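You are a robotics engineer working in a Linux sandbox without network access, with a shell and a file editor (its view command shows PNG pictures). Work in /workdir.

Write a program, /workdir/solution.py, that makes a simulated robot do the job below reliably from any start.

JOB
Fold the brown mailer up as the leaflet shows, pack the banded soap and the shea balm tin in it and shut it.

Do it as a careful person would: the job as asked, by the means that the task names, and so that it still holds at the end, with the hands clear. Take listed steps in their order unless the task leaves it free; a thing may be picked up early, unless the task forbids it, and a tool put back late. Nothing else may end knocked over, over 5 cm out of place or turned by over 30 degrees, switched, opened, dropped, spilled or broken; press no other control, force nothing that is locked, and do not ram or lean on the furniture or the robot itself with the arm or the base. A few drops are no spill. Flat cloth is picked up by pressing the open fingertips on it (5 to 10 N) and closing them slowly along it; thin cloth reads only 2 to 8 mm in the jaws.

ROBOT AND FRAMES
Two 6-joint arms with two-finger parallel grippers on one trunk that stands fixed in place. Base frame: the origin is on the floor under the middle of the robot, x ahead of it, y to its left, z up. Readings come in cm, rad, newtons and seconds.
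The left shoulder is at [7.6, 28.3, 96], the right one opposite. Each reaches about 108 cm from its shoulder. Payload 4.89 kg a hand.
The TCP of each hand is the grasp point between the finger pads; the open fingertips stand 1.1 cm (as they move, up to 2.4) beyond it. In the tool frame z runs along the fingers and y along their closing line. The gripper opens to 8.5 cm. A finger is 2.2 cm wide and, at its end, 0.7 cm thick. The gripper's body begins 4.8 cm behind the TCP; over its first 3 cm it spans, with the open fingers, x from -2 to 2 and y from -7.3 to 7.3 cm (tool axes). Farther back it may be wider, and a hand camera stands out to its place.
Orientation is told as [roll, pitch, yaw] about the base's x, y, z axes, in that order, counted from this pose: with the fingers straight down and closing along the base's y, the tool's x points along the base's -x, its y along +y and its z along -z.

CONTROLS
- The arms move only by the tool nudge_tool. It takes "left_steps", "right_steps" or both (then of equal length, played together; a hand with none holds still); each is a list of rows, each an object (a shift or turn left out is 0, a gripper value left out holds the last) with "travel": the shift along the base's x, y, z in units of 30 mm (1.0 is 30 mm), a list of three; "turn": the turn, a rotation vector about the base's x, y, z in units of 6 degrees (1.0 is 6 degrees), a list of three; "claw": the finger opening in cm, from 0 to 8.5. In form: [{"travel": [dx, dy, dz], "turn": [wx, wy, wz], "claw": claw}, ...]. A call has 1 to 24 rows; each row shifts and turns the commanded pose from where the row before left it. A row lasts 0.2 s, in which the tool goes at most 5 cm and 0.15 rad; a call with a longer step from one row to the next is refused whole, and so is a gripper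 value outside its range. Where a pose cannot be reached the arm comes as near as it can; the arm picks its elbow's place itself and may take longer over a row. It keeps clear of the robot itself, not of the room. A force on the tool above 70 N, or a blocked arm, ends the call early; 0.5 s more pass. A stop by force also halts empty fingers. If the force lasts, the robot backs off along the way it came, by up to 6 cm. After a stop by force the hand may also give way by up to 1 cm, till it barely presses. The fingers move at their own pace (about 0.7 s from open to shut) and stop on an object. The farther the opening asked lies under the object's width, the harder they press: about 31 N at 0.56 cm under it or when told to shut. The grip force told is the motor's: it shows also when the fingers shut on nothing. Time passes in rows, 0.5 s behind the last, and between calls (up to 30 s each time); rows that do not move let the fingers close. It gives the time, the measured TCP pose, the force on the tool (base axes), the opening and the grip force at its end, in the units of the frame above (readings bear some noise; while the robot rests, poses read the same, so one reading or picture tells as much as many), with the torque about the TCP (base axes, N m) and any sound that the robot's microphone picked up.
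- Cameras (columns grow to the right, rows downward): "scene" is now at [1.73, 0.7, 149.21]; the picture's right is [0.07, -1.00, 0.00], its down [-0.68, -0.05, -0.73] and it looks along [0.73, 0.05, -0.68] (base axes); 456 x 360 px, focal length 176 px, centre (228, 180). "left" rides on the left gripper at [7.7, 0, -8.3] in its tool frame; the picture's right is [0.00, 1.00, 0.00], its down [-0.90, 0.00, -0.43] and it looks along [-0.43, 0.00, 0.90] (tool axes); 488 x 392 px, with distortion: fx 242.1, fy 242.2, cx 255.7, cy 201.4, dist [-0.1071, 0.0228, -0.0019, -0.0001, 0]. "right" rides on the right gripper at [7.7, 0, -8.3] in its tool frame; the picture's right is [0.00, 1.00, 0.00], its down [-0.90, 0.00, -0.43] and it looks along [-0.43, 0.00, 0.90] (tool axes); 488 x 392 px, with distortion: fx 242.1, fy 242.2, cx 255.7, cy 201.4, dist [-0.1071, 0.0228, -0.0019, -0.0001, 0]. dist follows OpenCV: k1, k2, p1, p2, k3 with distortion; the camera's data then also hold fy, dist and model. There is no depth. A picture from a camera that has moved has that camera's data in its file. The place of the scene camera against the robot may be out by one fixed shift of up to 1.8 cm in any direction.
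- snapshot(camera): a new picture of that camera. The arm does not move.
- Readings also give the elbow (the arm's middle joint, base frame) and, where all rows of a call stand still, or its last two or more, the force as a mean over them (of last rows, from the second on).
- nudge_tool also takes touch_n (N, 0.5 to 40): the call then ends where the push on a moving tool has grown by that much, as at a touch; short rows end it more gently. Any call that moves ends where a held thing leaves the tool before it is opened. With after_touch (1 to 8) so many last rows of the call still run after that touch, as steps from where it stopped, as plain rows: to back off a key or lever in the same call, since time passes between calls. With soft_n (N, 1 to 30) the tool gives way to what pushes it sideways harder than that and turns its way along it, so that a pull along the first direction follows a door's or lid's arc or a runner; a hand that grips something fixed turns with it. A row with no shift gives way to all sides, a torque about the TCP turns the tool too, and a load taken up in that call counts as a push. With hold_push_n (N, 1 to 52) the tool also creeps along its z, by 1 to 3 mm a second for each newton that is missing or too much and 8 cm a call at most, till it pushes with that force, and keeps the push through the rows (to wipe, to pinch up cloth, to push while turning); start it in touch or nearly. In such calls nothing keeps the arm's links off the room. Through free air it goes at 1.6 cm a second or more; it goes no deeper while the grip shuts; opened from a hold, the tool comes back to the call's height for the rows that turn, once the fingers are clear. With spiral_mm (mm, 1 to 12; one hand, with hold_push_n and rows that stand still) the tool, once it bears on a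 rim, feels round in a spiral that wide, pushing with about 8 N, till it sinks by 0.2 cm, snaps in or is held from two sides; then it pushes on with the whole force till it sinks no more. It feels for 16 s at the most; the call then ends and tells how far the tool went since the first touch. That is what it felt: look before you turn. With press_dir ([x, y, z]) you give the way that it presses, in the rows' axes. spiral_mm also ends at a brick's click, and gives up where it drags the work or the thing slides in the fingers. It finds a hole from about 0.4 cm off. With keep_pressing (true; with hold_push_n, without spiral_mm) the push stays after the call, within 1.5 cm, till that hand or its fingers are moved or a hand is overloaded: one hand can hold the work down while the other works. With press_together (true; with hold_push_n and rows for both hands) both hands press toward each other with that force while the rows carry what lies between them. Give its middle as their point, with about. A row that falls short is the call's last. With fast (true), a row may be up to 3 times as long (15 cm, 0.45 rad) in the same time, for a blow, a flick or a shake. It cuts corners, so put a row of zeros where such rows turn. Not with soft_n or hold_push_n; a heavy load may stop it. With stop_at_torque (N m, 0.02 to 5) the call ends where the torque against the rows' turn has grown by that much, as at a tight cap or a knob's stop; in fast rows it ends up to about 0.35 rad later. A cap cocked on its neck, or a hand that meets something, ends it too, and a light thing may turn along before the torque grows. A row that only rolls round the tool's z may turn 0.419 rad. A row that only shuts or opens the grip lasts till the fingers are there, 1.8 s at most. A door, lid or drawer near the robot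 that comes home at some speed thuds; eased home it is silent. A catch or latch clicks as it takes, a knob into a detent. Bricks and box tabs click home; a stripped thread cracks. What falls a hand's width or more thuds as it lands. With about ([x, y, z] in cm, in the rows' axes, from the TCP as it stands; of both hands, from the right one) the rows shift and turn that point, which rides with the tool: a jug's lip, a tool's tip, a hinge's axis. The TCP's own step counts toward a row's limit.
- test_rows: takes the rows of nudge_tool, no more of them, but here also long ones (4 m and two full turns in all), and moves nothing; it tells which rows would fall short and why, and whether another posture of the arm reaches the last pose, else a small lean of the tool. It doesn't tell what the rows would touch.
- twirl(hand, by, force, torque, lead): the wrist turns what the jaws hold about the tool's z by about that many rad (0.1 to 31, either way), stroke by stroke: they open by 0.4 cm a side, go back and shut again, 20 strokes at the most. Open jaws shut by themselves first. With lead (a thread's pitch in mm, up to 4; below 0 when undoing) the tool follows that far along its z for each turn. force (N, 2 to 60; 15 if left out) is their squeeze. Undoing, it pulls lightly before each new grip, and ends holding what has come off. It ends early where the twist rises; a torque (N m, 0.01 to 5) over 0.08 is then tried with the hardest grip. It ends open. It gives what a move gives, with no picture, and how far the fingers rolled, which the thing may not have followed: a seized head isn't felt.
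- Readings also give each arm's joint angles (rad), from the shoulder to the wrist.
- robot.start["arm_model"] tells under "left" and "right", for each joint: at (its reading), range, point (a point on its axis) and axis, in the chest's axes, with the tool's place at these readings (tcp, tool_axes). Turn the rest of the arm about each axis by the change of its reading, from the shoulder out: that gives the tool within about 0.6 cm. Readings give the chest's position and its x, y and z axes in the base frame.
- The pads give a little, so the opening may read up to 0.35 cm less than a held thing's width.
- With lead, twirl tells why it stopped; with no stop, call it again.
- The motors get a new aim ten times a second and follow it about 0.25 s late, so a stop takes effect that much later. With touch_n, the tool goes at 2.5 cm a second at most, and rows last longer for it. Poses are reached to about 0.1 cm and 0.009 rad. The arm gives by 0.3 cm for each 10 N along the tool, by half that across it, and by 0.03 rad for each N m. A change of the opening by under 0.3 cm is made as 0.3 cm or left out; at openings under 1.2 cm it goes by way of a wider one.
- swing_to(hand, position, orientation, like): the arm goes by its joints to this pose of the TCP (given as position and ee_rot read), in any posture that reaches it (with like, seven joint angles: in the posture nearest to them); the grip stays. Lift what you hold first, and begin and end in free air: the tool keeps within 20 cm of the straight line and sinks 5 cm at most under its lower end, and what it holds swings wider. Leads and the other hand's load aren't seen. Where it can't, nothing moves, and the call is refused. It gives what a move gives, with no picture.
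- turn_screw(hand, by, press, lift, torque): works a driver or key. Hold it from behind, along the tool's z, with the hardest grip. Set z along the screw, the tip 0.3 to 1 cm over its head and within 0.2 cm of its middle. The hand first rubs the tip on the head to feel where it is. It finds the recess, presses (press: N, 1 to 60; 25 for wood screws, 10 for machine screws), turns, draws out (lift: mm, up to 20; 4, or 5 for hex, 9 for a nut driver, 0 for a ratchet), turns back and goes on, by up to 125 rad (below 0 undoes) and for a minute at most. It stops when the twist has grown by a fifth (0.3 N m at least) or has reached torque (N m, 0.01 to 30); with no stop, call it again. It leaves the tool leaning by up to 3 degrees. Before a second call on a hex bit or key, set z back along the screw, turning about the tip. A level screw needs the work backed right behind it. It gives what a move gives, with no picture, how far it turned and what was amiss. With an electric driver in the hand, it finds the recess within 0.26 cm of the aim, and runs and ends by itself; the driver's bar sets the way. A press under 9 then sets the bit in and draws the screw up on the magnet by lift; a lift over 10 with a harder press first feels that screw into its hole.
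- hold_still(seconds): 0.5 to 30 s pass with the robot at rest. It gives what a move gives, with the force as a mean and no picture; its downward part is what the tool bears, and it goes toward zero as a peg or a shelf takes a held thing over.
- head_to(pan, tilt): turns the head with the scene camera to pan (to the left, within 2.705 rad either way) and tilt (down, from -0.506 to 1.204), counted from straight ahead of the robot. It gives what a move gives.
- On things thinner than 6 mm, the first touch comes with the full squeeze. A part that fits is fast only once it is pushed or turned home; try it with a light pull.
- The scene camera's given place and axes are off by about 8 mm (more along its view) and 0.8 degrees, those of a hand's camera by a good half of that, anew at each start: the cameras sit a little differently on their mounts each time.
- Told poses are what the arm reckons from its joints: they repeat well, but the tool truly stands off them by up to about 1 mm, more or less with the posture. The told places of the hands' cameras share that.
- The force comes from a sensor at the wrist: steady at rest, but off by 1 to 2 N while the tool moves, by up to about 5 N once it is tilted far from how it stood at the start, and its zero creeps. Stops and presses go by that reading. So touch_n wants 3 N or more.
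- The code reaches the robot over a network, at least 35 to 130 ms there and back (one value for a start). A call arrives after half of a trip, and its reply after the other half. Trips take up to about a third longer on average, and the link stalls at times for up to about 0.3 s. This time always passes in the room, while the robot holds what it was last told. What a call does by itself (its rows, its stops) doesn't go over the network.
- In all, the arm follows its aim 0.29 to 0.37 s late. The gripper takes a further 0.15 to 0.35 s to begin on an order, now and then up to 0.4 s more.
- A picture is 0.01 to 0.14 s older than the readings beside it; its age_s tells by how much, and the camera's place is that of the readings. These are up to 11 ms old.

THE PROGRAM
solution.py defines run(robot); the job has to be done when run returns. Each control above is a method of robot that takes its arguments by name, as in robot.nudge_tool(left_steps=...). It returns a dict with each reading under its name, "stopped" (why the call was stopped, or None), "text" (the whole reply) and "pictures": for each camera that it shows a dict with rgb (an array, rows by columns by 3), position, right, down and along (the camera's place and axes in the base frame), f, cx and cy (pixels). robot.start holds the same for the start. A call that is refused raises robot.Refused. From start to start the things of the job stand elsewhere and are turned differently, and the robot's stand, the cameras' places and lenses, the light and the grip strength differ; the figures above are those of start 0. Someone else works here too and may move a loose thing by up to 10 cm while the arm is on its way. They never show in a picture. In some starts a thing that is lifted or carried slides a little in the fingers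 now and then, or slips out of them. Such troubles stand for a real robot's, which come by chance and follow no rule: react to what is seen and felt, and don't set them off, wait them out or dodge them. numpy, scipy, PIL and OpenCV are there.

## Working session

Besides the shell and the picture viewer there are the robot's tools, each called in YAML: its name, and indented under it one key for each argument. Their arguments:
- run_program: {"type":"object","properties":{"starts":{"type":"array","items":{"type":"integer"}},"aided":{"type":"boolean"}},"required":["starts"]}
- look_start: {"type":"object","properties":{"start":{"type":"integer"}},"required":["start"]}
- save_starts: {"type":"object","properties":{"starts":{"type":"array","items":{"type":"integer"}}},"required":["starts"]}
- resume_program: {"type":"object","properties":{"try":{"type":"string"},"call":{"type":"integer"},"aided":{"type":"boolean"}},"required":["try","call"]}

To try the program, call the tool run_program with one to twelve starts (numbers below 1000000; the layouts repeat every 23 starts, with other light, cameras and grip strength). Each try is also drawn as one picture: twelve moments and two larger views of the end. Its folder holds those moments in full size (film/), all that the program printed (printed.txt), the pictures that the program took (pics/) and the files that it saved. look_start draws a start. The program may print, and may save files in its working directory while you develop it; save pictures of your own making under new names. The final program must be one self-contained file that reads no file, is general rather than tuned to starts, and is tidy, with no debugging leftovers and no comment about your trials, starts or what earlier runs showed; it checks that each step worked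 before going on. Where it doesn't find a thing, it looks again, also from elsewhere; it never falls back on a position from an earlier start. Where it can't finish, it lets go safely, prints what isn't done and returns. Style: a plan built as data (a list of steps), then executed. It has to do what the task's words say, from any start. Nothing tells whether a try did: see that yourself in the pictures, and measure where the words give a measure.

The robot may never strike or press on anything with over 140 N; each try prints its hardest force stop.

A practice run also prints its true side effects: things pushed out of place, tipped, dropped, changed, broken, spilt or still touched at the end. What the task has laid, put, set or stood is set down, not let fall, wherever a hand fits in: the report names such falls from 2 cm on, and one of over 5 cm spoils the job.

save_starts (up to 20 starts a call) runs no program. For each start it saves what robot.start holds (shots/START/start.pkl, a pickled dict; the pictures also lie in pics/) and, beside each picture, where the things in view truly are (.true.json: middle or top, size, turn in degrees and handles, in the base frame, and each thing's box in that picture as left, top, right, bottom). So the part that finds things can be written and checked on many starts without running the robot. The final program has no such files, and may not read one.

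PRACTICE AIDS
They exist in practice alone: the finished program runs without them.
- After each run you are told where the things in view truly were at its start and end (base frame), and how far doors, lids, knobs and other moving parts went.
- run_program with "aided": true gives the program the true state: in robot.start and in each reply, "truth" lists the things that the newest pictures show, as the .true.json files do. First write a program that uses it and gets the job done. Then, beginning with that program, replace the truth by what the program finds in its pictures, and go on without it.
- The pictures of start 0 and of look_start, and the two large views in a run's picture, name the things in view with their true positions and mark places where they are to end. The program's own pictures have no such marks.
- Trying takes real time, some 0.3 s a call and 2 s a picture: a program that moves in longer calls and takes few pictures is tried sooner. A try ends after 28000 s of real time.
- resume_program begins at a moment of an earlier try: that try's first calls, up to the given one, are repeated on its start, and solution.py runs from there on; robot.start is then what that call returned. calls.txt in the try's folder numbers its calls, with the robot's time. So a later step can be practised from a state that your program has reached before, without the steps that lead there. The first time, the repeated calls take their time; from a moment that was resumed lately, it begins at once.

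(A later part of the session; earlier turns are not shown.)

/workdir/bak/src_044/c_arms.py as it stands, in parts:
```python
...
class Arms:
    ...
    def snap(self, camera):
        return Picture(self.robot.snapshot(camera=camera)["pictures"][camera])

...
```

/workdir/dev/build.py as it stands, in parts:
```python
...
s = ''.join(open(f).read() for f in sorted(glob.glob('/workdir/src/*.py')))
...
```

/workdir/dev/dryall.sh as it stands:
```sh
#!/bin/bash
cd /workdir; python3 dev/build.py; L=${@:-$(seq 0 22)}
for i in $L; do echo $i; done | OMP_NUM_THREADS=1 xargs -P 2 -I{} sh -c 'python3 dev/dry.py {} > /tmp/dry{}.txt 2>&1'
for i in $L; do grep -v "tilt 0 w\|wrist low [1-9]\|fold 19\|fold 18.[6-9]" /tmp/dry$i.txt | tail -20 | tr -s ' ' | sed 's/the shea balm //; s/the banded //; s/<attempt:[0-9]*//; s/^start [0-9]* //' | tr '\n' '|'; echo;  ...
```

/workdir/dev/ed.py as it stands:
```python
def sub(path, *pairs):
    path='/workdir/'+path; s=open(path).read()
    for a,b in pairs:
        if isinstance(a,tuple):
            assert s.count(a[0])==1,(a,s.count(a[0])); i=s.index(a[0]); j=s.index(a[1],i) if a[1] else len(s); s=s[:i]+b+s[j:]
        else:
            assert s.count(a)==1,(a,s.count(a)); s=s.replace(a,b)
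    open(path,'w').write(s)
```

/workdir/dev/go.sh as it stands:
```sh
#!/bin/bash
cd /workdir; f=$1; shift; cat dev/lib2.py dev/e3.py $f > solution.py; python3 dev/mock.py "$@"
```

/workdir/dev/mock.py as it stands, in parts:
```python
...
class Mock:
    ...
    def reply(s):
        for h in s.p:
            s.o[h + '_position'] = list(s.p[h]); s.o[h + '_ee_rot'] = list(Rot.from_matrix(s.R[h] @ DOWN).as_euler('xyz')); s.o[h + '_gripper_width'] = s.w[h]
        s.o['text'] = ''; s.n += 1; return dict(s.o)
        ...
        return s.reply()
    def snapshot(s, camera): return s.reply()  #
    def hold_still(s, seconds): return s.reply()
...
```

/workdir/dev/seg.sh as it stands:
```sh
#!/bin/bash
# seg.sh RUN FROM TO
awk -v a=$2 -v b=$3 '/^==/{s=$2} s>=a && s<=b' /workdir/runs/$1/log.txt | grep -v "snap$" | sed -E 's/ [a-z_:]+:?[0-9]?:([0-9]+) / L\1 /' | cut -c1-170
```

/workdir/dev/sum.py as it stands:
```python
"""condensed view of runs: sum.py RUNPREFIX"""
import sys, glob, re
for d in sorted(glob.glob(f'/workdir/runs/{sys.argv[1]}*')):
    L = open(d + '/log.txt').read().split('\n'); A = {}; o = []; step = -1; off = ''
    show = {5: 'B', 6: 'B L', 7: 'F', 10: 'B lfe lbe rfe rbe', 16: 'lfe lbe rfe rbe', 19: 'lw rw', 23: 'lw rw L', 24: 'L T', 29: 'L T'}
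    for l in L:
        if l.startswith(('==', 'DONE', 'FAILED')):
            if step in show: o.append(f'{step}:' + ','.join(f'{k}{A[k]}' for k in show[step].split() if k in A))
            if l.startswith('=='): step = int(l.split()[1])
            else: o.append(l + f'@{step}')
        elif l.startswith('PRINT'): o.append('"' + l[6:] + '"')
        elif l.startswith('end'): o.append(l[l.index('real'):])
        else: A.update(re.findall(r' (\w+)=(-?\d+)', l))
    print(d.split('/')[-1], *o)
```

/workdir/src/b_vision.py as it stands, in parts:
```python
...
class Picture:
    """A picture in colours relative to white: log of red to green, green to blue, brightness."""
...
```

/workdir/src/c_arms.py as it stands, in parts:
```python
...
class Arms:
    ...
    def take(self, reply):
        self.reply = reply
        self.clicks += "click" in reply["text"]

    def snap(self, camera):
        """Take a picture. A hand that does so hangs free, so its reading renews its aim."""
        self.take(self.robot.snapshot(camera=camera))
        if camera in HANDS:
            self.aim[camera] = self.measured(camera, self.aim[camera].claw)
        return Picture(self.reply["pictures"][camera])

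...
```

run_program:
  starts: [4,7,12,21,16,13]
  aided: true

```text
start 4: the program crashed; ended at 6 s after 3 calls; force stops 0; side effects: none; picture: runs/047_start4/film.png
truly, at the start (base frame, cm): brown mailer middle [79.2, 14.1, 74.2], turned -37.0 degrees; banded soap middle [94.1, 7.8, 75.3], turned -30.0 degrees; brown mailer inside top [79.5, 14.5, 74.3], turned -37.0 degrees; shea balm tin middle [94.5, 19.7, 75.2], turned -77.0 degrees; brown mailer left inner wall middle [64.8, 25.1, 74.2], turned to -0.0 degrees (shut 90.0, open 0.0); brown mailer left back ear middle [75.5, 26.9, 74.1], turned to 0.0 degrees (shut 90.0, open 0.0); brown mailer left wall top middle [67.3, 23.2, 74.2], turned to -0.0 degrees (shut 90.0, open 0.0); brown mailer left lid wing middle [81.1, 32.8, 74.1], turned to 0.0 degrees (shut 90.0, open 0.0); brown mailer left outer wall middle [69.9, 21.3, 74.2], turned to -0.0 degrees (shut 90.0, open 0.0); gift tray middle [49.5, 60.1, 75.4], turned -45.0 degrees; brown mailer left front ear middle [65.9, 14.4, 74.2], turned to -0.0 degrees (shut 90.0, open 0.0); brown mailer lid middle [88.9, 26.8, 74.1], turned to 0.0 degrees (shut 90.0, open 0.0); brown mailer back wall middle [84.1, 20.6, 74.1], turned to 0.0 degrees (shut 90.0, open 0.0); brown mailer front wall middle [74.3, 7.8, 74.2], turned to -0.0 degrees (shut 90.0, open 0.0); brown mailer tuck flap middle [93.4, 32.8, 74.1], turned to -0.0 degrees (shut 90.0, open 0.0); brown mailer right front ear middle [83.0, 1.3, 74.2], turned to -0.0 degrees (shut 90.0, open 0.0)
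truly, at the end (base frame, cm): brown mailer middle [79.2, 14.1, 74.2], turned -37.0 degrees; banded soap middle [94.1, 7.8, 75.3], turned -30.0 degrees; brown mailer inside top [79.5, 14.5, 74.3], turned -37.0 degrees; shea balm tin middle [94.5, 19.7, 75.2], turned -77.0 degrees; brown mailer back wall middle [84.1, 20.6, 74.1], turned to 0.0 degrees (shut 90.0, open 0.0); brown mailer front wall middle [74.3, 7.8, 74.2], turned to -0.0 degrees (shut 90.0, open 0.0); brown mailer left outer wall middle [69.9, 21.3, 74.2], turned to -0.0 degrees (shut 90.0, open 0.0); brown mailer left back ear middle [75.5, 26.9, 74.1], turned to 0.0 degrees (shut 90.0, open 0.0); brown mailer right outer wall middle [88.6, 7.0, 74.1], turned to -0.0 degrees (shut 90.0, open 0.0); brown mailer right back ear middle [92.5, 13.9, 74.1], turned to -0.0 degrees (shut 90.0, open 0.0); brown mailer lid middle [88.9, 26.8, 74.1], turned to 0.0 degrees (shut 90.0, open 0.0); brown mailer left front ear middle [65.9, 14.4, 74.2], turned to -0.0 degrees (shut 90.0, open 0.0); brown mailer left wall top middle [67.3, 23.2, 74.2], turned to -0.0 degrees (shut 90.0, open 0.0); brown mailer right front ear middle [83.0, 1.3, 74.2], turned to -0.0 degrees (shut 90.0, open 0.0); brown mailer right wall top middle [91.1, 5.1, 74.1], turned to 0.0 degrees (shut 90.0, open 0.0); brown mailer left lid wing middle [81.1, 32.8, 74.1], turned to 0.0 degrees (shut 90.0, open 0.0)
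truly, parts that move: brown mailer left inner wall turns from 90 (shut) to 0 (open) degrees: -0 at the start, -0 to -0 on the way, -0 at the end; brown mailer left back ear turns from 90 (shut) to 0 (open) degrees: 0 at the start, 0 to 0 on the way, 0 at the end; brown mailer left wall top turns from 90 (shut) to 0 (open) degrees: -0 at the start, -0 to -0 on the way, -0 at the end; brown mailer left lid wing turns from 90 (shut) to 0 (open) degrees: 0 at the start, 0 to 0 on the way, 0 at the end; brown mailer left outer wall turns from 90 (shut) to 0 (open) degrees: -0 at the start, -0 to -0 on the way, -0 at the end; brown mailer left front ear turns from 90 (shut) to 0 (open) degrees: -0 at the start, -0 to -0 on the way, -0 at the end; brown mailer lid turns from 90 (shut) to 0 (open) degrees: 0 at the start, 0 to 0 on the way, 0 at the end; brown mailer back wall turns from 90 (shut) to 0 (open) degrees: 0 at the start, 0 to 0 on the way, 0 at the end
Traceback (most recent call last):
  File "solution.py", line 1506, in run
    if not attempt(job, step): log('FAILED'); break
           ~~~~~~~^^^^^^^^^^^
  File "solution.py", line 1429, in attempt
    step.action(job, *step.arguments)
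    ~~~~~~~~~~~^^^^^^^^^^^^^^^^^^^^^^
  File "solution.py", line 755, in survey
    pictures = [refind_blank(job), job.look_at_mailer((-6, 9, 0), 34, 180),
                ~~~~~~~~~~~~^^^^^
  File "solution.py", line 733, in refind_blank
    picture = job.look_at_mailer((0, 4, 0), 48, camera_side)
  File "solution.py", line 691, in look_at_mailer
    return self.look(apply(self.frame, vec(*point)), distance, camera_side, **options)
           ~~~~~~~~~^^^^^^^^^^^^^^^^^^^^^^^^^^^^^^^^^^^^^^^^^^^^^^^^^^^^^^^^^^^^^^^^^^
  File "solution.py", line 687, in look
    return self.arms.snap(hand)
           ~~~~~~~~~~~~~~^^^^^^
  File "solution.py", line 604, in snap
    self.aim[camera] = self.measured(camera, self.aim[camera].claw)
                       ~~~~~~~~~~~~~^^^^^^^^^^^^^^^^^^^^^^^^^^^^^^^
  File "solution.py", line 502, in measured
    axes = Rotation.from_euler("xyz", self.reply[hand + "_ee_rot"]).as_matrix() @ HAND_DOWN
                                      ~~~~~~~~~~^^^^^^^^^^^^^^^^^^
KeyError: 'left_ee_rot'

start 7: the program crashed; ended at 6 s after 3 calls; force stops 0; side effects: none; picture: runs/047_start7/film.png
truly, at the start (base frame, cm): brown mailer middle [73.8, 17.9, 74.1], turned -38.0 degrees; banded soap middle [104.8, 5.3, 75.0], turned 147.0 degrees; brown mailer inside top [74.0, 18.2, 74.3], turned -38.0 degrees; shea balm tin middle [95.7, 0.6, 74.9], turned 22.0 degrees; brown mailer left inner wall middle [59.5, 29.1, 74.1], turned to -0.0 degrees (shut 90.0, open 0.0); brown mailer left wall top middle [62.0, 27.2, 74.1], turned to -0.0 degrees (shut 90.0, open 0.0); brown mailer left outer wall middle [64.5, 25.2, 74.1], turned to -0.0 degrees (shut 90.0, open 0.0); brown mailer left front ear middle [60.5, 18.3, 74.1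], turned to -0.0 degrees (shut 90.0, open 0.0); brown mailer left back ear middle [70.2, 30.8, 74.1], turned to 0.0 degrees (shut 90.0, open 0.0); gift tray middle [53.0, 49.5, 75.4], turned -45.0 degrees; brown mailer left lid wing middle [76.0, 36.5, 74.1], turned to 0.0 degrees (shut 90.0, open 0.0); brown mailer front wall middle [68.8, 11.6, 74.1], turned to 0.0 degrees (shut 90.0, open 0.0); brown mailer back wall middle [78.8, 24.3, 74.1], turned to -0.0 degrees (shut 90.0, open 0.0); brown mailer right front ear middle [77.3, 5.1, 74.1], turned to -0.0 degrees (shut 90.0, open 0.0); brown mailer lid middle [83.6, 30.5, 74.1], turned to -0.0 degrees (shut 90.0, open 0.0); brown mailer right outer wall middle [83.0, 10.7, 74.1], turned to -0.0 degrees (shut 90.0, open 0.0)
truly, at the end (base frame, cm): brown mailer middle [73.8, 17.9, 74.1], turned -38.0 degrees; banded soap middle [104.8, 5.3, 75.0], turned 147.0 degrees; brown mailer inside top [74.0, 18.2, 74.3], turned -38.0 degrees; shea balm tin middle [95.7, 0.6, 74.9], turned 22.0 degrees; brown mailer back wall middle [78.8, 24.3, 74.1], turned to -0.0 degrees (shut 90.0, open 0.0); brown mailer left back ear middle [70.2, 30.8, 74.1], turned to 0.0 degrees (shut 90.0, open 0.0); brown mailer lid middle [83.6, 30.5, 74.1], turned to -0.0 degrees (shut 90.0, open 0.0); brown mailer left outer wall middle [64.5, 25.2, 74.1], turned to -0.0 degrees (shut 90.0, open 0.0); brown mailer right back ear middle [87.1, 17.5, 74.1], turned to 0.0 degrees (shut 90.0, open 0.0); brown mailer front wall middle [68.8, 11.6, 74.1], turned to 0.0 degrees (shut 90.0, open 0.0); brown mailer left lid wing middle [76.0, 36.5, 74.1], turned to 0.0 degrees (shut 90.0, open 0.0); brown mailer right outer wall middle [83.0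, 10.7, 74.1], turned to -0.0 degrees (shut 90.0, open 0.0); brown mailer left wall top middle [62.0, 27.2, 74.1], turned to -0.0 degrees (shut 90.0, open 0.0); brown mailer right lid wing middle [91.4, 24.4, 74.1], turned to 0.0 degrees (shut 90.0, open 0.0); brown mailer left front ear middle [60.5, 18.3, 74.1], turned to -0.0 degrees (shut 90.0, open 0.0); brown mailer right wall top middle [85.6, 8.7, 74.1], turned to -0.0 degrees (shut 90.0, open 0.0)
truly, parts that move: brown mailer left inner wall turns from 90 (shut) to 0 (open) degrees: -0 at the start, -0 to -0 on the way, -0 at the end; brown mailer left wall top turns from 90 (shut) to 0 (open) degrees: -0 at the start, -0 to -0 on the way, -0 at the end; brown mailer left outer wall turns from 90 (shut) to 0 (open) degrees: -0 at the start, -0 to -0 on the way, -0 at the end; brown mailer left front ear turns from 90 (shut) to 0 (open) degrees: -0 at the start, -0 to -0 on the way, -0 at the end; brown mailer left back ear turns from 90 (shut) to 0 (open) degrees: 0 at the start, 0 to 0 on the way, 0 at the end; brown mailer left lid wing turns from 90 (shut) to 0 (open) degrees: 0 at the start, 0 to 0 on the way, 0 at the end; brown mailer front wall turns from 90 (shut) to 0 (open) degrees: 0 at the start, 0 to 0 on the way, 0 at the end; brown mailer back wall turns from 90 (shut) to 0 (open) degrees: -0 at the start, -0 to -0 on the way, -0 at the end
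Traceback (most recent call last):
  File "solution.py", line 1506, in run
    if not attempt(job, step): log('FAILED'); break
           ~~~~~~~^^^^^^^^^^^
  File "solution.py", line 1429, in attempt
    step.action(job, *step.arguments)
    ~~~~~~~~~~~^^^^^^^^^^^^^^^^^^^^^^
  File "solution.py", line 755, in survey
    pictures = [refind_blank(job), job.look_at_mailer((-6, 9, 0), 34, 180),
                ~~~~~~~~~~~~^^^^^
  File "solution.py", line 733, in refind_blank
    picture = job.look_at_mailer((0, 4, 0), 48, camera_side)
  File "solution.py", line 691, in look_at_mailer
    return self.look(apply(self.frame, vec(*point)), distance, camera_side, **options)
           ~~~~~~~~~^^^^^^^^^^^^^^^^^^^^^^^^^^^^^^^^^^^^^^^^^^^^^^^^^^^^^^^^^^^^^^^^^^
  File "solution.py", line 687, in look
    return self.arms.snap(hand)
           ~~~~~~~~~~~~~~^^^^^^
  File "solution.py", line 604, in snap
    self.aim[camera] = self.measured(camera, self.aim[camera].claw)
                       ~~~~~~~~~~~~~^^^^^^^^^^^^^^^^^^^^^^^^^^^^^^^
  File "solution.py", line 502, in measured
    axes = Rotation.from_euler("xyz", self.reply[hand + "_ee_rot"]).as_matrix() @ HAND_DOWN
                                      ~~~~~~~~~~^^^^^^^^^^^^^^^^^^
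KeyError: 'left_ee_rot'

start 12: the program crashed; ended at 7 s after 3 calls; force stops 0; side effects: none; picture: runs/047_start12/film.png
truly, at the start (base frame, cm): brown mailer middle [58.5, -33.5, 74.1], turned -58.0 degrees; banded soap middle [47.9, -63.0, 75.0], turned 23.0 degrees; brown mailer inside top [58.8, -33.3, 74.3], turned -58.0 degrees; shea balm tin middle [72.7, -57.0, 74.9], turned 132.0 degrees; brown mailer left inner wall middle [48.9, -18.2, 74.1], turned to -0.0 degrees (shut 90.0, open 0.0); brown mailer left back ear middle [59.5, -20.2, 74.1], turned to 0.0 degrees (shut 90.0, open 0.0); brown mailer left wall top middle [50.5, -20.8, 74.1], turned to -0.0 degrees (shut 90.0, open 0.0); brown mailer left lid wing middle [66.8, -16.8, 74.1], turned to 0.0 degrees (shut 90.0, open 0.0); brown mailer left outer wall middle [52.2, -23.6, 74.1], turned to -0.0 degrees (shut 90.0, open 0.0); gift tray middle [62.5, 7.5, 75.4], turned -90.0 degrees; brown mailer front wall middle [51.6, -37.8, 74.1], turned to 0.0 degrees (shut 90.0, open 0.0); brown mailer right front ear middle [57.4, -46.8, 74.1], turned to -0.0 degrees (shut 90.0, open 0.0); brown mailer left front ear middle [46.1, -28.6, 74.1], turned to -0.0 degrees (shut 90.0, open 0.0); brown mailer back wall middle [65.3, -29.3, 74.1], turned to -0.0 degrees (shut 90.0, open 0.0); brown mailer lid middle [72.0, -25.1, 74.1], turned to -0.0 degrees (shut 90.0, open 0.0); brown mailer right outer wall middle [64.7, -43.5, 74.1], turned to -0.0 degrees (shut 90.0, open 0.0)
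truly, at the end (base frame, cm): brown mailer middle [58.5, -33.5, 74.1], turned -58.0 degrees; banded soap middle [47.9, -63.0, 75.0], turned 23.0 degrees; brown mailer inside top [58.8, -33.3, 74.3], turned -58.0 degrees; shea balm tin middle [72.7, -57.0, 74.9], turned 132.0 degrees; brown mailer back wall middle [65.3, -29.3, 74.1], turned to -0.0 degrees (shut 90.0, open 0.0); brown mailer right back ear middle [70.8, -38.5, 74.1], turned to 0.0 degrees (shut 90.0, open 0.0); brown mailer lid middle [72.0, -25.1, 74.1], turned to -0.0 degrees (shut 90.0, open 0.0); brown mailer right outer wall middle [64.7, -43.5, 74.1], turned to -0.0 degrees (shut 90.0, open 0.0); brown mailer left back ear middle [59.5, -20.2, 74.1], turned to 0.0 degrees (shut 90.0, open 0.0); brown mailer right lid wing middle [77.2, -33.4, 74.1], turned to 0.0 degrees (shut 90.0, open 0.0); brown mailer front wall middle [51.6, -37.8, 74.1], turned to 0.0 degrees (shut 90.0, open 0.0); brown mailer right wall top middle [66.4, -46.3, 74.1], turned to -0.0 degrees (shut 90.0, open 0.0); brown mailer left outer wall middle [52.2, -23.6, 74.1], turned to -0.0 degrees (shut 90.0, open 0.0); brown mailer left lid wing middle [66.8, -16.8, 74.1], turned to 0.0 degrees (shut 90.0, open 0.0); brown mailer right front ear middle [57.4, -46.8, 74.1], turned to -0.0 degrees (shut 90.0, open 0.0); brown mailer right inner wall middle [68.0, -48.9, 74.1], turned to -0.0 degrees (shut 90.0, open 0.0)
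truly, parts that move: brown mailer left inner wall turns from 90 (shut) to 0 (open) degrees: -0 at the start, -0 to -0 on the way, -0 at the end; brown mailer left back ear turns from 90 (shut) to 0 (open) degrees: 0 at the start, 0 to 0 on the way, 0 at the end; brown mailer left wall top turns from 90 (shut) to 0 (open) degrees: -0 at the start, -0 to -0 on the way, -0 at the end; brown mailer left lid wing turns from 90 (shut) to 0 (open) degrees: 0 at the start, 0 to 0 on the way, 0 at the end; brown mailer left outer wall turns from 90 (shut) to 0 (open) degrees: -0 at the start, -0 to -0 on the way, -0 at the end; brown mailer front wall turns from 90 (shut) to 0 (open) degrees: 0 at the start, 0 to 0 on the way, 0 at the end; brown mailer right front ear turns from 90 (shut) to 0 (open) degrees: -0 at the start, -0 to -0 on the way, -0 at the end; brown mailer left front ear turns from 90 (shut) to 0 (open) degrees: -0 at the start, -0 to -0 on the way, -0 at the end
Traceback (most recent call last):
  File "solution.py", line 1506, in run
    if not attempt(job, step): log('FAILED'); break
           ~~~~~~~^^^^^^^^^^^
  File "solution.py", line 1429, in attempt
    step.action(job, *step.arguments)
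    ~~~~~~~~~~~^^^^^^^^^^^^^^^^^^^^^^
  File "solution.py", line 755, in survey
    pictures = [refind_blank(job), job.look_at_mailer((-6, 9, 0), 34, 180),
                ~~~~~~~~~~~~^^^^^
  File "solution.py", line 733, in refind_blank
    picture = job.look_at_mailer((0, 4, 0), 48, camera_side)
  File "solution.py", line 691, in look_at_mailer
    return self.look(apply(self.frame, vec(*point)), distance, camera_side, **options)
           ~~~~~~~~~^^^^^^^^^^^^^^^^^^^^^^^^^^^^^^^^^^^^^^^^^^^^^^^^^^^^^^^^^^^^^^^^^^
  File "solution.py", line 687, in look
    return self.arms.snap(hand)
           ~~~~~~~~~~~~~~^^^^^^
  File "solution.py", line 604, in snap
    self.aim[camera] = self.measured(camera, self.aim[camera].claw)
                       ~~~~~~~~~~~~~^^^^^^^^^^^^^^^^^^^^^^^^^^^^^^^
  File "solution.py", line 502, in measured
    axes = Rotation.from_euler("xyz", self.reply[hand + "_ee_rot"]).as_matrix() @ HAND_DOWN
                                      ~~~~~~~~~~^^^^^^^^^^^^^^^^^^
KeyError: 'right_ee_rot'

start 21: the program crashed; ended at 7 s after 3 calls; force stops 0; side effects: none; picture: runs/047_start21/film.png
truly, at the start (base frame, cm): brown mailer middle [57.0, -3.4, 74.2], turned -93.0 degrees; banded soap middle [69.3, -40.2, 75.0], turned 84.0 degrees; brown mailer inside top [57.4, -3.4, 74.3], turned -93.0 degrees; shea balm tin middle [63.4, -27.9, 74.9], turned 72.0 degrees; brown mailer left outer wall middle [57.5, 8.3, 74.2], turned to -0.0 degrees (shut 90.0, open 0.0); brown mailer left wall top middle [57.7, 11.5, 74.2], turned to -0.0 degrees (shut 90.0, open 0.0); brown mailer left front ear middle [49.6, 7.7, 74.2], turned to -0.0 degrees (shut 90.0, open 0.0); brown mailer right inner wall middle [56.2, -21.5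, 74.2], turned to -0.0 degrees (shut 90.0, open 0.0); brown mailer left back ear middle [65.4, 7.0, 74.2], turned to -0.0 degrees (shut 90.0, open 0.0); brown mailer left inner wall middle [57.8, 14.7, 74.2], turned to -0.0 degrees (shut 90.0, open 0.0); brown mailer front wall middle [49.0, -3.1, 74.2], turned to -0.0 degrees (shut 90.0, open 0.0); brown mailer back wall middle [65.1, -3.8, 74.2], turned to -0.0 degrees (shut 90.0, open 0.0); brown mailer right wall top middle [56.3, -18.4, 74.2], turned to -0.0 degrees (shut 90.0, open 0.0); brown mailer left lid wing middle [73.4, 5.7, 74.2], turned to -0.0 degrees (shut 90.0, open 0.0); brown mailer right outer wall middle [56.5, -15.2, 74.2], turned to -0.0 degrees (shut 90.0, open 0.0); brown mailer lid middle [72.9, -4.1, 74.2], turned to 0.0 degrees (shut 90.0, open 0.0)
truly, at the end (base frame, cm): brown mailer middle [57.0, -3.4, 74.2], turned -93.0 degrees; banded soap middle [69.3, -40.2, 75.0], turned 84.0 degrees; brown mailer inside top [57.4, -3.4, 74.3], turned -93.0 degrees; shea balm tin middle [63.4, -27.9, 74.9], turned 72.0 degrees; brown mailer left front ear middle [49.6, 7.7, 74.2], turned to -0.0 degrees (shut 90.0, open 0.0); brown mailer left inner wall middle [57.8, 14.7, 74.2], turned to -0.0 degrees (shut 90.0, open 0.0); brown mailer left wall top middle [57.7, 11.5, 74.2], turned to -0.0 degrees (shut 90.0, open 0.0); brown mailer left outer wall middle [57.5, 8.3, 74.2], turned to -0.0 degrees (shut 90.0, open 0.0); brown mailer back wall middle [65.1, -3.8, 74.2], turned to -0.0 degrees (shut 90.0, open 0.0); brown mailer front wall middle [49.0, -3.1, 74.2], turned to -0.0 degrees (shut 90.0, open 0.0); gift tray middle [62.5, 27.5, 75.4], turned -90.0 degrees; brown mailer left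 back ear middle [65.4, 7.0, 74.2], turned to -0.0 degrees (shut 90.0, open 0.0); brown mailer right back ear middle [64.4, -14.5, 74.2], turned to -0.0 degrees (shut 90.0, open 0.0); brown mailer right outer wall middle [56.5, -15.2, 74.2], turned to -0.0 degrees (shut 90.0, open 0.0); brown mailer lid middle [72.9, -4.1, 74.2], turned to 0.0 degrees (shut 90.0, open 0.0); brown mailer right wall top middle [56.3, -18.4, 74.2], turned to -0.0 degrees (shut 90.0, open 0.0)
truly, parts that move: brown mailer left outer wall turns from 90 (shut) to 0 (open) degrees: -0 at the start, -0 to -0 on the way, -0 at the end; brown mailer left wall top turns from 90 (shut) to 0 (open) degrees: -0 at the start, -0 to -0 on the way, -0 at the end; brown mailer left front ear turns from 90 (shut) to 0 (open) degrees: -0 at the start, -0 to -0 on the way, -0 at the end; brown mailer right inner wall turns from 90 (shut) to 0 (open) degrees: -0 at the start, -0 to -0 on the way, -0 at the end; brown mailer left back ear turns from 90 (shut) to 0 (open) degrees: -0 at the start, -0 to -0 on the way, -0 at the end; brown mailer left inner wall turns from 90 (shut) to 0 (open) degrees: -0 at the start, -0 to -0 on the way, -0 at the end; brown mailer front wall turns from 90 (shut) to 0 (open) degrees: -0 at the start, -0 to -0 on the way, -0 at the end; brown mailer back wall turns from 90 (shut) to 0 (open) degrees: -0 at the start, -0 to -0 on the way, -0 at the end
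Traceback (most recent call last):
  File "solution.py", line 1506, in run
    if not attempt(job, step): log('FAILED'); break
           ~~~~~~~^^^^^^^^^^^
  File "solution.py", line 1429, in attempt
    step.action(job, *step.arguments)
    ~~~~~~~~~~~^^^^^^^^^^^^^^^^^^^^^^
  File "solution.py", line 755, in survey
    pictures = [refind_blank(job), job.look_at_mailer((-6, 9, 0), 34, 180),
                ~~~~~~~~~~~~^^^^^
  File "solution.py", line 733, in refind_blank
    picture = job.look_at_mailer((0, 4, 0), 48, camera_side)
  File "solution.py", line 691, in look_at_mailer
    return self.look(apply(self.frame, vec(*point)), distance, camera_side, **options)
           ~~~~~~~~~^^^^^^^^^^^^^^^^^^^^^^^^^^^^^^^^^^^^^^^^^^^^^^^^^^^^^^^^^^^^^^^^^^
  File "solution.py", line 687, in look
    return self.arms.snap(hand)
           ~~~~~~~~~~~~~~^^^^^^
  File "solution.py", line 604, in snap
    self.aim[camera] = self.measured(camera, self.aim[camera].claw)
                       ~~~~~~~~~~~~~^^^^^^^^^^^^^^^^^^^^^^^^^^^^^^^
  File "solution.py", line 502, in measured
    axes = Rotation.from_euler("xyz", self.reply[hand + "_ee_rot"]).as_matrix() @ HAND_DOWN
                                      ~~~~~~~~~~^^^^^^^^^^^^^^^^^^
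KeyError: 'right_ee_rot'

start 16: the program crashed; ended at 6 s after 3 calls; force stops 0; side effects: none; picture: runs/047_start16/film.png
truly, at the start (base frame, cm): brown mailer middle [76.3, 15.2, 74.1], turned -76.0 degrees; banded soap middle [98.1, -1.4, 75.0], turned 28.0 degrees; brown mailer inside top [76.7, 15.3, 74.3], turned -76.0 degrees; shea balm tin middle [107.2, 11.9, 74.9], turned 140.0 degrees; brown mailer left inner wall middle [71.9, 32.7, 74.1], turned to -0.0 degrees (shut 90.0, open 0.0); gift tray middle [53.0, 49.5, 75.4], turned -45.0 degrees; brown mailer left wall top middle [72.6, 29.7, 74.1], turned to -0.0 degrees (shut 90.0, open 0.0); brown mailer left front ear middle [66.0, 23.6, 74.1], turned to -0.0 degrees (shut 90.0, open 0.0); brown mailer left outer wall middle [73.4, 26.6, 74.1], turned to -0.0 degrees (shut 90.0, open 0.0); brown mailer right front ear middle [71.3, 2.8, 74.1], turned to -0.0 degrees (shut 90.0, open 0.0); brown mailer left back ear middle [81.3, 27.5, 74.1], turned to 0.0 degrees (shut 90.0, open 0.0); brown mailer front wall middle [68.5, 13.2, 74.1], turned to 0.0 degrees (shut 90.0, open 0.0); brown mailer right inner wall middle [80.8, -2.4, 74.1], turned to -0.0 degrees (shut 90.0, open 0.0); brown mailer right wall top middle [80.0, 0.6, 74.1], turned to -0.0 degrees (shut 90.0, open 0.0); brown mailer left lid wing middle [89.4, 28.6, 74.1], turned to 0.0 degrees (shut 90.0, open 0.0); brown mailer right outer wall middle [79.2, 3.8, 74.1], turned to -0.0 degrees (shut 90.0, open 0.0)
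truly, at the end (base frame, cm): brown mailer middle [76.3, 15.2, 74.1], turned -76.0 degrees; banded soap middle [98.1, -1.4, 75.0], turned 28.0 degrees; brown mailer inside top [76.7, 15.3, 74.3], turned -76.0 degrees; shea balm tin middle [107.2, 11.9, 74.9], turned 140.0 degrees; brown mailer back wall middle [84.1, 17.1, 74.1], turned to -0.0 degrees (shut 90.0, open 0.0); brown mailer left back ear middle [81.3, 27.5, 74.1], turned to 0.0 degrees (shut 90.0, open 0.0); brown mailer front wall middle [68.5, 13.2, 74.1], turned to 0.0 degrees (shut 90.0, open 0.0); brown mailer left outer wall middle [73.4, 26.6, 74.1], turned to -0.0 degrees (shut 90.0, open 0.0); brown mailer right back ear middle [86.6, 6.7, 74.1], turned to 0.0 degrees (shut 90.0, open 0.0); brown mailer lid middle [91.8, 19.1, 74.1], turned to -0.0 degrees (shut 90.0, open 0.0); brown mailer right outer wall middle [79.2, 3.8, 74.1], turned to -0.0 degrees (shut 90.0, open 0.0); brown mailer left wall top middle [72.6, 29.7, 74.1], turned to -0.0 degrees (shut 90.0, open 0.0); brown mailer left front ear middle [66.0, 23.6, 74.1], turned to -0.0 degrees (shut 90.0, open 0.0); brown mailer left lid wing middle [89.4, 28.6, 74.1], turned to 0.0 degrees (shut 90.0, open 0.0); brown mailer right wall top middle [80.0, 0.6, 74.1], turned to -0.0 degrees (shut 90.0, open 0.0); brown mailer right front ear middle [71.3, 2.8, 74.1], turned to -0.0 degrees (shut 90.0, open 0.0)
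truly, parts that move: brown mailer left inner wall turns from 90 (shut) to 0 (open) degrees: -0 at the start, -0 to -0 on the way, -0 at the end; brown mailer left wall top turns from 90 (shut) to 0 (open) degrees: -0 at the start, -0 to -0 on the way, -0 at the end; brown mailer left front ear turns from 90 (shut) to 0 (open) degrees: -0 at the start, -0 to -0 on the way, -0 at the end; brown mailer left outer wall turns from 90 (shut) to 0 (open) degrees: -0 at the start, -0 to -0 on the way, -0 at the end; brown mailer right front ear turns from 90 (shut) to 0 (open) degrees: -0 at the start, -0 to -0 on the way, -0 at the end; brown mailer left back ear turns from 90 (shut) to 0 (open) degrees: 0 at the start, 0 to 0 on the way, 0 at the end; brown mailer front wall turns from 90 (shut) to 0 (open) degrees: 0 at the start, 0 to 0 on the way, 0 at the end; brown mailer right inner wall turns from 90 (shut) to 0 (open) degrees: -0 at the start, -0 to -0 on the way, -0 at the end
Traceback (most recent call last):
  File "solution.py", line 1506, in run
    if not attempt(job, step): log('FAILED'); break
           ~~~~~~~^^^^^^^^^^^
  File "solution.py", line 1429, in attempt
    step.action(job, *step.arguments)
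    ~~~~~~~~~~~^^^^^^^^^^^^^^^^^^^^^^
  File "solution.py", line 755, in survey
    pictures = [refind_blank(job), job.look_at_mailer((-6, 9, 0), 34, 180),
                ~~~~~~~~~~~~^^^^^
  File "solution.py", line 733, in refind_blank
    picture = job.look_at_mailer((0, 4, 0), 48, camera_side)
  File "solution.py", line 691, in look_at_mailer
    return self.look(apply(self.frame, vec(*point)), distance, camera_side, **options)
           ~~~~~~~~~^^^^^^^^^^^^^^^^^^^^^^^^^^^^^^^^^^^^^^^^^^^^^^^^^^^^^^^^^^^^^^^^^^
  File "solution.py", line 687, in look
    return self.arms.snap(hand)
           ~~~~~~~~~~~~~~^^^^^^
  File "solution.py", line 604, in snap
    self.aim[camera] = self.measured(camera, self.aim[camera].claw)
                       ~~~~~~~~~~~~~^^^^^^^^^^^^^^^^^^^^^^^^^^^^^^^
  File "solution.py", line 502, in measured
    axes = Rotation.from_euler("xyz", self.reply[hand + "_ee_rot"]).as_matrix() @ HAND_DOWN
                                      ~~~~~~~~~~^^^^^^^^^^^^^^^^^^
KeyError: 'left_ee_rot'

start 13: the program crashed; ended at 8 s after 3 calls; force stops 0; side effects: none; picture: runs/047_start13/film.png
truly, at the start (base frame, cm): brown mailer middle [72.2, 18.9, 74.2], turned -21.0 degrees; banded soap middle [95.1, -6.5, 75.0], turned -119.0 degrees; brown mailer inside top [72.4, 19.3, 74.3], turned -21.0 degrees; shea balm tin middle [102.7, 16.1, 74.9], turned -137.0 degrees; brown mailer left lid wing middle [68.9, 37.4, 74.2], turned to -0.0 degrees (shut 90.0, open 0.0); brown mailer left back ear middle [65.1, 30.2, 74.2], turned to -0.0 degrees (shut 90.0, open 0.0); brown mailer lid middle [78.0, 33.8, 74.2], turned to 0.0 degrees (shut 90.0, open 0.0); brown mailer tuck flap middle [80.7, 40.8, 74.1], turned to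 0.0 degrees (shut 90.0, open 0.0); gift tray middle [53.0, 49.5, 75.4], turned -45.0 degrees; brown mailer back wall middle [75.2, 26.5, 74.2], turned to -0.0 degrees (shut 90.0, open 0.0); brown mailer left outer wall middle [61.3, 23.2, 74.2], turned to -0.0 degrees (shut 90.0, open 0.0); brown mailer left wall top middle [58.3, 24.4, 74.2], turned to -0.0 degrees (shut 90.0, open 0.0); brown mailer left inner wall middle [55.3, 25.5, 74.2], turned to -0.0 degrees (shut 90.0, open 0.0); brown mailer right lid wing middle [87.2, 30.3, 74.2], turned to -0.0 degrees (shut 90.0, open 0.0); mailer leaflet middle [100.1, 46.6, 87.3], turned -43.0 degrees; brown mailer right back ear middle [85.1, 22.4, 74.2], turned to -0.0 degrees (shut 90.0, open 0.0)
truly, at the end (base frame, cm): brown mailer middle [72.2, 18.9, 74.2], turned -21.0 degrees; banded soap middle [95.1, -6.5, 75.0], turned -119.0 degrees; brown mailer inside top [72.4, 19.3, 74.3], turned -21.0 degrees; shea balm tin middle [102.7, 16.1, 74.9], turned -137.0 degrees; brown mailer back wall middle [75.2, 26.5, 74.2], turned to -0.0 degrees (shut 90.0, open 0.0); brown mailer front wall middle [69.3, 11.5, 74.2], turned to -0.0 degrees (shut 90.0, open 0.0); brown mailer left outer wall middle [61.3, 23.2, 74.2], turned to -0.0 degrees (shut 90.0, open 0.0); brown mailer right outer wall middle [83.2, 14.7, 74.2], turned to -0.0 degrees (shut 90.0, open 0.0); brown mailer left back ear middle [65.1, 30.2, 74.2], turned to -0.0 degrees (shut 90.0, open 0.0); brown mailer right back ear middle [85.1, 22.4, 74.2], turned to -0.0 degrees (shut 90.0, open 0.0); brown mailer left front ear middle [59.4, 15.4, 74.2], turned to -0.0 degrees (shut 90.0, open 0.0); brown mailer right front ear middle [79.4, 7.7, 74.2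], turned to -0.0 degrees (shut 90.0, open 0.0); brown mailer left wall top middle [58.3, 24.4, 74.2], turned to -0.0 degrees (shut 90.0, open 0.0); brown mailer lid middle [78.0, 33.8, 74.2], turned to 0.0 degrees (shut 90.0, open 0.0); brown mailer right wall top middle [86.2, 13.5, 74.2], turned to -0.0 degrees (shut 90.0, open 0.0); brown mailer left lid wing middle [68.9, 37.4, 74.2], turned to -0.0 degrees (shut 90.0, open 0.0)
truly, parts that move: brown mailer left lid wing turns from 90 (shut) to 0 (open) degrees: -0 at the start, -0 to -0 on the way, -0 at the end; brown mailer left back ear turns from 90 (shut) to 0 (open) degrees: -0 at the start, -0 to -0 on the way, -0 at the end; brown mailer lid turns from 90 (shut) to 0 (open) degrees: 0 at the start, 0 to 0 on the way, 0 at the end; brown mailer tuck flap turns from 90 (shut) to 0 (open) degrees: 0 at the start, 0 to 0 on the way, 0 at the end; brown mailer back wall turns from 90 (shut) to 0 (open) degrees: -0 at the start, -0 to -0 on the way, -0 at the end; brown mailer left outer wall turns from 90 (shut) to 0 (open) degrees: -0 at the start, -0 to -0 on the way, -0 at the end; brown mailer left wall top turns from 90 (shut) to 0 (open) degrees: -0 at the start, -0 to -0 on the way, -0 at the end; brown mailer left inner wall turns from 90 (shut) to 0 (open) degrees: -0 at the start, -0 to -0 on the way, -0 at the end
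Traceback (most recent call last):
  File "solution.py", line 1506, in run
    if not attempt(job, step): log('FAILED'); break
           ~~~~~~~^^^^^^^^^^^
  File "solution.py", line 1429, in attempt
    step.action(job, *step.arguments)
    ~~~~~~~~~~~^^^^^^^^^^^^^^^^^^^^^^
  File "solution.py", line 755, in survey
    pictures = [refind_blank(job), job.look_at_mailer((-6, 9, 0), 34, 180),
                ~~~~~~~~~~~~^^^^^
  File "solution.py", line 733, in refind_blank
    picture = job.look_at_mailer((0, 4, 0), 48, camera_side)
  File "solution.py", line 691, in look_at_mailer
    return self.look(apply(self.frame, vec(*point)), distance, camera_side, **options)
           ~~~~~~~~~^^^^^^^^^^^^^^^^^^^^^^^^^^^^^^^^^^^^^^^^^^^^^^^^^^^^^^^^^^^^^^^^^^
  File "solution.py", line 687, in look
    return self.arms.snap(hand)
           ~~~~~~~~~~~~~~^^^^^^
  File "solution.py", line 604, in snap
    self.aim[camera] = self.measured(camera, self.aim[camera].claw)
                       ~~~~~~~~~~~~~^^^^^^^^^^^^^^^^^^^^^^^^^^^^^^^
  File "solution.py", line 502, in measured
    axes = Rotation.from_euler("xyz", self.reply[hand + "_ee_rot"]).as_matrix() @ HAND_DOWN
                                      ~~~~~~~~~~^^^^^^^^^^^^^^^^^^
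KeyError: 'left_ee_rot'
```

```bash
cd /workdir && cat > /tmp/e.py <<'EOF'
exec(open('/workdir/dev/ed.py').read())
sub('src/c_arms.py',
 ('''        """Take a picture. A hand that does so hangs free, so its reading renews its aim."""
        self.take(self.robot.snapshot(camera=camera))
''', '''        """Take a picture. A hand that does so hangs free, so its last reading renews its aim."""
'''),
 ('Picture(self.reply["pictures"][camera])', 'Picture(self.robot.snapshot(camera=camera)["pictures"][camera])'))
sub('dev/mock.py', ('def snapshot(s, camera): return s.reply()  #', "def snapshot(s, camera): return {k: v for k, v in s.reply().items() if k in ('pictures', 'text', 'stopped')}"))
EOF
python3 /tmp/e.py; dev/dryall.sh 7
```

```text
dry 7 left 230 calls 462 s shoulders [-44. -57.] [ 37. -79.]|
```

run_program:
  starts: [7]
  aided: true

```text
start 7: the program ran to its end; ended at 490 s after 192 calls; force stops 0; side effects: soap mailer right side is still touched; soap mailer right inner is still touched; picture: runs/048_start7/film.png
truly, at the start (base frame, cm): brown mailer middle [73.8, 17.9, 74.1], turned -38.0 degrees; banded soap middle [104.8, 5.3, 75.0], turned 147.0 degrees; brown mailer inside top [74.0, 18.2, 74.3], turned -38.0 degrees; shea balm tin middle [95.7, 0.6, 74.9], turned 22.0 degrees; brown mailer left inner wall middle [59.5, 29.1, 74.1], turned to -0.0 degrees (shut 90.0, open 0.0); brown mailer left wall top middle [62.0, 27.2, 74.1], turned to -0.0 degrees (shut 90.0, open 0.0); brown mailer left outer wall middle [64.5, 25.2, 74.1], turned to -0.0 degrees (shut 90.0, open 0.0); brown mailer left front ear middle [60.5, 18.3, 74.1], turned to -0.0 degrees (shut 90.0, open 0.0); brown mailer left back ear middle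 [70.2, 30.8, 74.1], turned to 0.0 degrees (shut 90.0, open 0.0); gift tray middle [53.0, 49.5, 75.4], turned -45.0 degrees; brown mailer left lid wing middle [76.0, 36.5, 74.1], turned to 0.0 degrees (shut 90.0, open 0.0); brown mailer front wall middle [68.8, 11.6, 74.1], turned to 0.0 degrees (shut 90.0, open 0.0); brown mailer back wall middle [78.8, 24.3, 74.1], turned to -0.0 degrees (shut 90.0, open 0.0); brown mailer right front ear middle [77.3, 5.1, 74.1], turned to -0.0 degrees (shut 90.0, open 0.0); brown mailer lid middle [83.6, 30.5, 74.1], turned to -0.0 degrees (shut 90.0, open 0.0); brown mailer right outer wall middle [83.0, 10.7, 74.1], turned to -0.0 degrees (shut 90.0, open 0.0)
truly, at the end (base frame, cm): brown mailer middle [73.8, 15.5, 74.1], turned -74.0 degrees; banded soap middle [84.8, 55.4, 75.0], turned 177.0 degrees; brown mailer inside top [74.1, 15.6, 74.3], turned -74.0 degrees; shea balm tin middle [76.6, 46.7, 74.9], turned 43.0 degrees; brown mailer right wall top middle [76.1, 7.3, 80.0], turned to 89.6 degrees (shut 90.0, open 0.0); brown mailer right inner wall middle [76.0, 7.6, 77.1], turned to 90.9 degrees (shut 90.0, open 0.0); brown mailer right outer wall middle [76.2, 6.9, 77.1], turned to 89.6 degrees (shut 90.0, open 0.0); brown mailer right front ear middle [73.3, 6.5, 76.9], turned to 89.5 degrees (shut 90.0, open 0.0); brown mailer right lid wing middle [80.1, 7.1, 84.8], turned to 8.4 degrees (shut 90.0, open 0.0); brown mailer front wall middle [68.8, 14.1, 77.0], turned to 89.8 degrees (shut 90.0, open 0.0); brown mailer back wall middle [78.7, 16.8, 77.1], turned to 90.9 degrees (shut 90.0, open 0.0); brown mailer lid middle [77.7, 16.6, 84.9], turned to 9.9 degrees (shut 90.0, open 0.0); brown mailer tuck flap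 middle [76.4, 16.2, 92.3], turned to -1.0 degrees (shut 90.0, open 0.0); brown mailer left inner wall middle [71.6, 23.3, 77.1], turned to 86.2 degrees (shut 90.0, open 0.0); brown mailer left wall top middle [71.5, 23.7, 79.9], turned to 93.0 degrees (shut 90.0, open 0.0); brown mailer left outer wall middle [71.4, 24.0, 77.1], turned to 89.5 degrees (shut 90.0, open 0.0)
truly, parts that move: brown mailer left inner wall turns from 90 (shut) to 0 (open) degrees: -0 at the start, -0 to 108.2 on the way, 86.2 at the end; brown mailer left wall top turns from 90 (shut) to 0 (open) degrees: -0 at the start, -0 to 98.6 on the way, 93 at the end; brown mailer left outer wall turns from 90 (shut) to 0 (open) degrees: -0 at the start, -0.2 to 90.5 on the way, 89.5 at the end; brown mailer left front ear turns from 90 (shut) to 0 (open) degrees: -0 at the start, -14.9 to 161.1 on the way, 89.5 at the end; brown mailer left back ear turns from 90 (shut) to 0 (open) degrees: 0 at the start, -76.1 to 154.1 on the way, 89.5 at the end; brown mailer left lid wing turns from 90 (shut) to 0 (open) degrees: 0 at the start, -7.4 to 39.9 on the way, 6.7 at the end; brown mailer front wall turns from 90 (shut) to 0 (open) degrees: 0 at the start, -4.6 to 142 on the way, 89.8 at the end; brown mailer back wall turns from 90 (shut) to 0 (open) degrees: -0 at the start, -3.7 to 160.3 on the way, 90.9 at the end
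clear the tin away: the shea balm tin is not in the fingers
fold the far wing: the fold does not stand as it should
fold the near wing: the fold does not stand as it should
fold the near wing: the fold does not stand as it should
```

```bash
cd /workdir && python3 dev/sum.py 048
```

```text
048_start7 "clear the tin away: the shea balm tin is not in the fingers" 5:B59 6:B96,L-8 7:F76 10:B87,lfe94,lbe90,rfe-1,rbe-43 16:lfe89,lbe89,rfe91,rbe94 "fold the far wing: the fold does not stand as it should" 19:lw6,rw8 "fold the near wing: the fold does not stand as it should" "fold the near wing: the fold does not stand as it should" 23:lw7,rw8,L10 FAILED@23 real 1182 s
```

```bash
cd /workdir && dev/seg.sh 048_start7 18 23; echo; grep -n "fold_w" runs/045_start9/log.txt | cut -c1-150; grep -o " L=[-0-9]*" runs/048_start7/log.txt | tr -d '\n'; echo; grep -o " L=[-0-9]*" runs/045_start9/log.txt | tr -d '\n'; diff <(sed -n '/^def fold_wing/,/^def fold_tuck/p' bak/src_044/e_folds.py) <(sed -n '/^def fold_wing/,/^def fold_tuck/p' src/e_folds.py)
```

```text
== 18 lock the far side (call 154)
#155 L1298 n[-0 -0 7] F(8.2 -0.0 7.3)
#156 L1300 n[-0 0 7] F(8.2 -0.0 7.2) rt=89 ri=90 heard: click
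#157 L1303 n[-1 1 7] F(14.2 -5.0 11.0)
== 19 fold the far wing (call 157)
#158 L1317 n[-0 -0 8] F(11.9 10.3 9.8) w4.00
#159 L1318 n[-2 -2 7] F(5.7 5.1 10.6) w3.97 f[3 2 -1] OFF(-0.1 -0.6 y-1 t0) B=91 L=22 rw=10
#160 L1320 n[-1 -2 8] F(5.6 5.4 10.5) w1.33 L=14 T=-1 rw=13
#161 L1321 n[-1 -2 8]
#162 L1322 n[1 -0 7] F(19.4 -2.0 11.6) w4.00 L=8 rw=8
#163 L685 n[1 -1 7] F(8.9 -5.3 31.2)
PRINT fold the far wing: the fold does not stand as it should
#165 L1317 n[0 -1 7] F(11.8 10.2 9.7) w4.00 OFF(-0.0 -0.4 y-0 t0)
#166 L1318 n[-1 -2 7] F(5.6 5.1 10.5) w3.97 f[3 3 -2] OFF(-0.1 -0.6 y-1 t0) L=23
#167 L1320 n[-0 -2 8] F(5.5 5.3 10.5) w1.27 L=14 rw=12
#168 L1321 n[-0 -2 8]
#169 L1322 n[1 -1 7] F(19.3 -2.1 11.5) w4.00 L=9 rw=8
#170 L685 n[1 -1 7] F(8.8 -5.4 31.1)
== 20 slide the mailer back onto the table (call 171)
#172 L1148 N(-9.5 -2.1 3.2) w0.96 n[-1 -1 7] OFF(-1.7 1.1 y20 t0)
== 21 let the near side go (call 172)
#173 L1134 N(-8.5 -0.8 3.2) w0.96 OFF(0.0 -0.5 y-0 t0)
#174 L1135 N(-8.5 -0.8 3.4) w3.97
#175 L1137 N(-20.5 -9.2 11.5) w3.97
== 22 hold the far side (call 175)
#176 L1114 F(8.5 -0.7 3.3) w4.00
#177 L1115 F(8.5 -0.7 3.3) w0.96
#178 L1117 F(8.5 -0.6 3.2) w0.96 f[-1 -2 7]
== 23 fold the near wing (call 178)
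#179 L1317 N(-11.9 10.3 9.7) w3.97 f[-2 -1 7]
#180 L1318 N(-5.7 5.1 10.5) w3.97 f[-0 -3 7] OFF(0.1 -0.7 y2 t0) L=23 lw=10
#181 L1320 N(-5.6 5.3 10.5) w1.27 f[-1 -3 7] L=14 lw=12
#182 L1321 f[-1 -3 7]
#183 L1322 N(-19.4 -2.1 11.5) w4.00 f[-2 -1 7] L=10 lw=7
#184 L685 N(-7.8 -6.3 31.1) f[-2 -1 6] OFF(-0.1 -0.5 y1 t0)
PRINT fold the near wing: the fold does not stand as it should
#186 L1317 N(-11.9 10.4 9.7) w4.00 f[-3 -1 6]
#187 L1318 N(-5.7 5.1 10.6) w3.97 n[-2 1 3] f[-0 -3 7] OFF(0.1 -0.7 y2 t0) L=23 lw=9
#188 L1320 N(-5.6 5.4 10.5) w1.33 f[-1 -2 7] L=14 lw=11
#189 L1321 f[-1 -2 6]
#190 L1322 N(-19.5 -2.0 11.6) w4.00 f[-2 -1 6] OFF(-0.1 -0.6 y1 t0) L=10 lw=7
#191 L685 N(-7.9 -6.1 31.1) f[-2 -2 7] lt=93
PRINT fold the near wing: the fold does not stand as it should
FAILED
end F=90 B=91 L=10 ro=90 lw=7 T=-1 lbe=89 rbe=89 lfe=89 rfe=89 rt=89 lo=89 lt=93 li=85 ri=90 rw=8 real 1182 s

155:#137 fold_w:1198 n[-0 1 7] F(12.0 10.4 9.8) w4.00
156:#138 fold_w:1199 n[-1 0 7] F(5.7 5.1 10.6) w4.00 rw=137
157:#139 fold_w:1201 n[-0 0 7] F(5.6 5.4 10.5) w1.29 L=-10 rw=160
158:#140 fold_w:1202 n[-1 1 7]
159:#141 fold_w:1204 n[-1 1 7] F(19.4 -2.0 11.6) w3.96 rw=93
171:#149 fold_w:1198 N(-11.9 10.3 9.7) w4.03 f[1 -1 9]
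172:#150 fold_w:1199 N(-5.7 5.1 10.5) w4.03 n[-4 -0 0] f[1 -1 9] L=-7 lw=136
173:#151 fold_w:1201 N(-5.6 5.3 10.5) w1.33 f[1 -3 10] lw=159
174:#152 fold_w:1202 f[0 -1 9]
175:#153 fold_w:1204 N(-19.4 -2.1 11.6) w4.00 f[1 -1 9] L=-9 lw=92
 L=-2 L=1 L=10 L=3 L=2 L=-19 L=-21 L=-8 L=22 L=14 L=8 L=23 L=14 L=9 L=23 L=14 L=10 L=23 L=14 L=10 L=10
 L=10 L=3 L=5 L=-19 L=-21 L=-8 L=-10 L=-7 L=-9 L=-8 L=-47 L=-26 L=48 L=49 L=66 L=64 L=91 L=9115d14
<     squeezed = job.width(side)
17,18c16
<     require(squeezed < 1.8, "the wing did not fold")
<     job.state["wing", side] = 93
---
>     confirm(job, side, {("wing", side): 93}, leeway=25, round_by=35)
```

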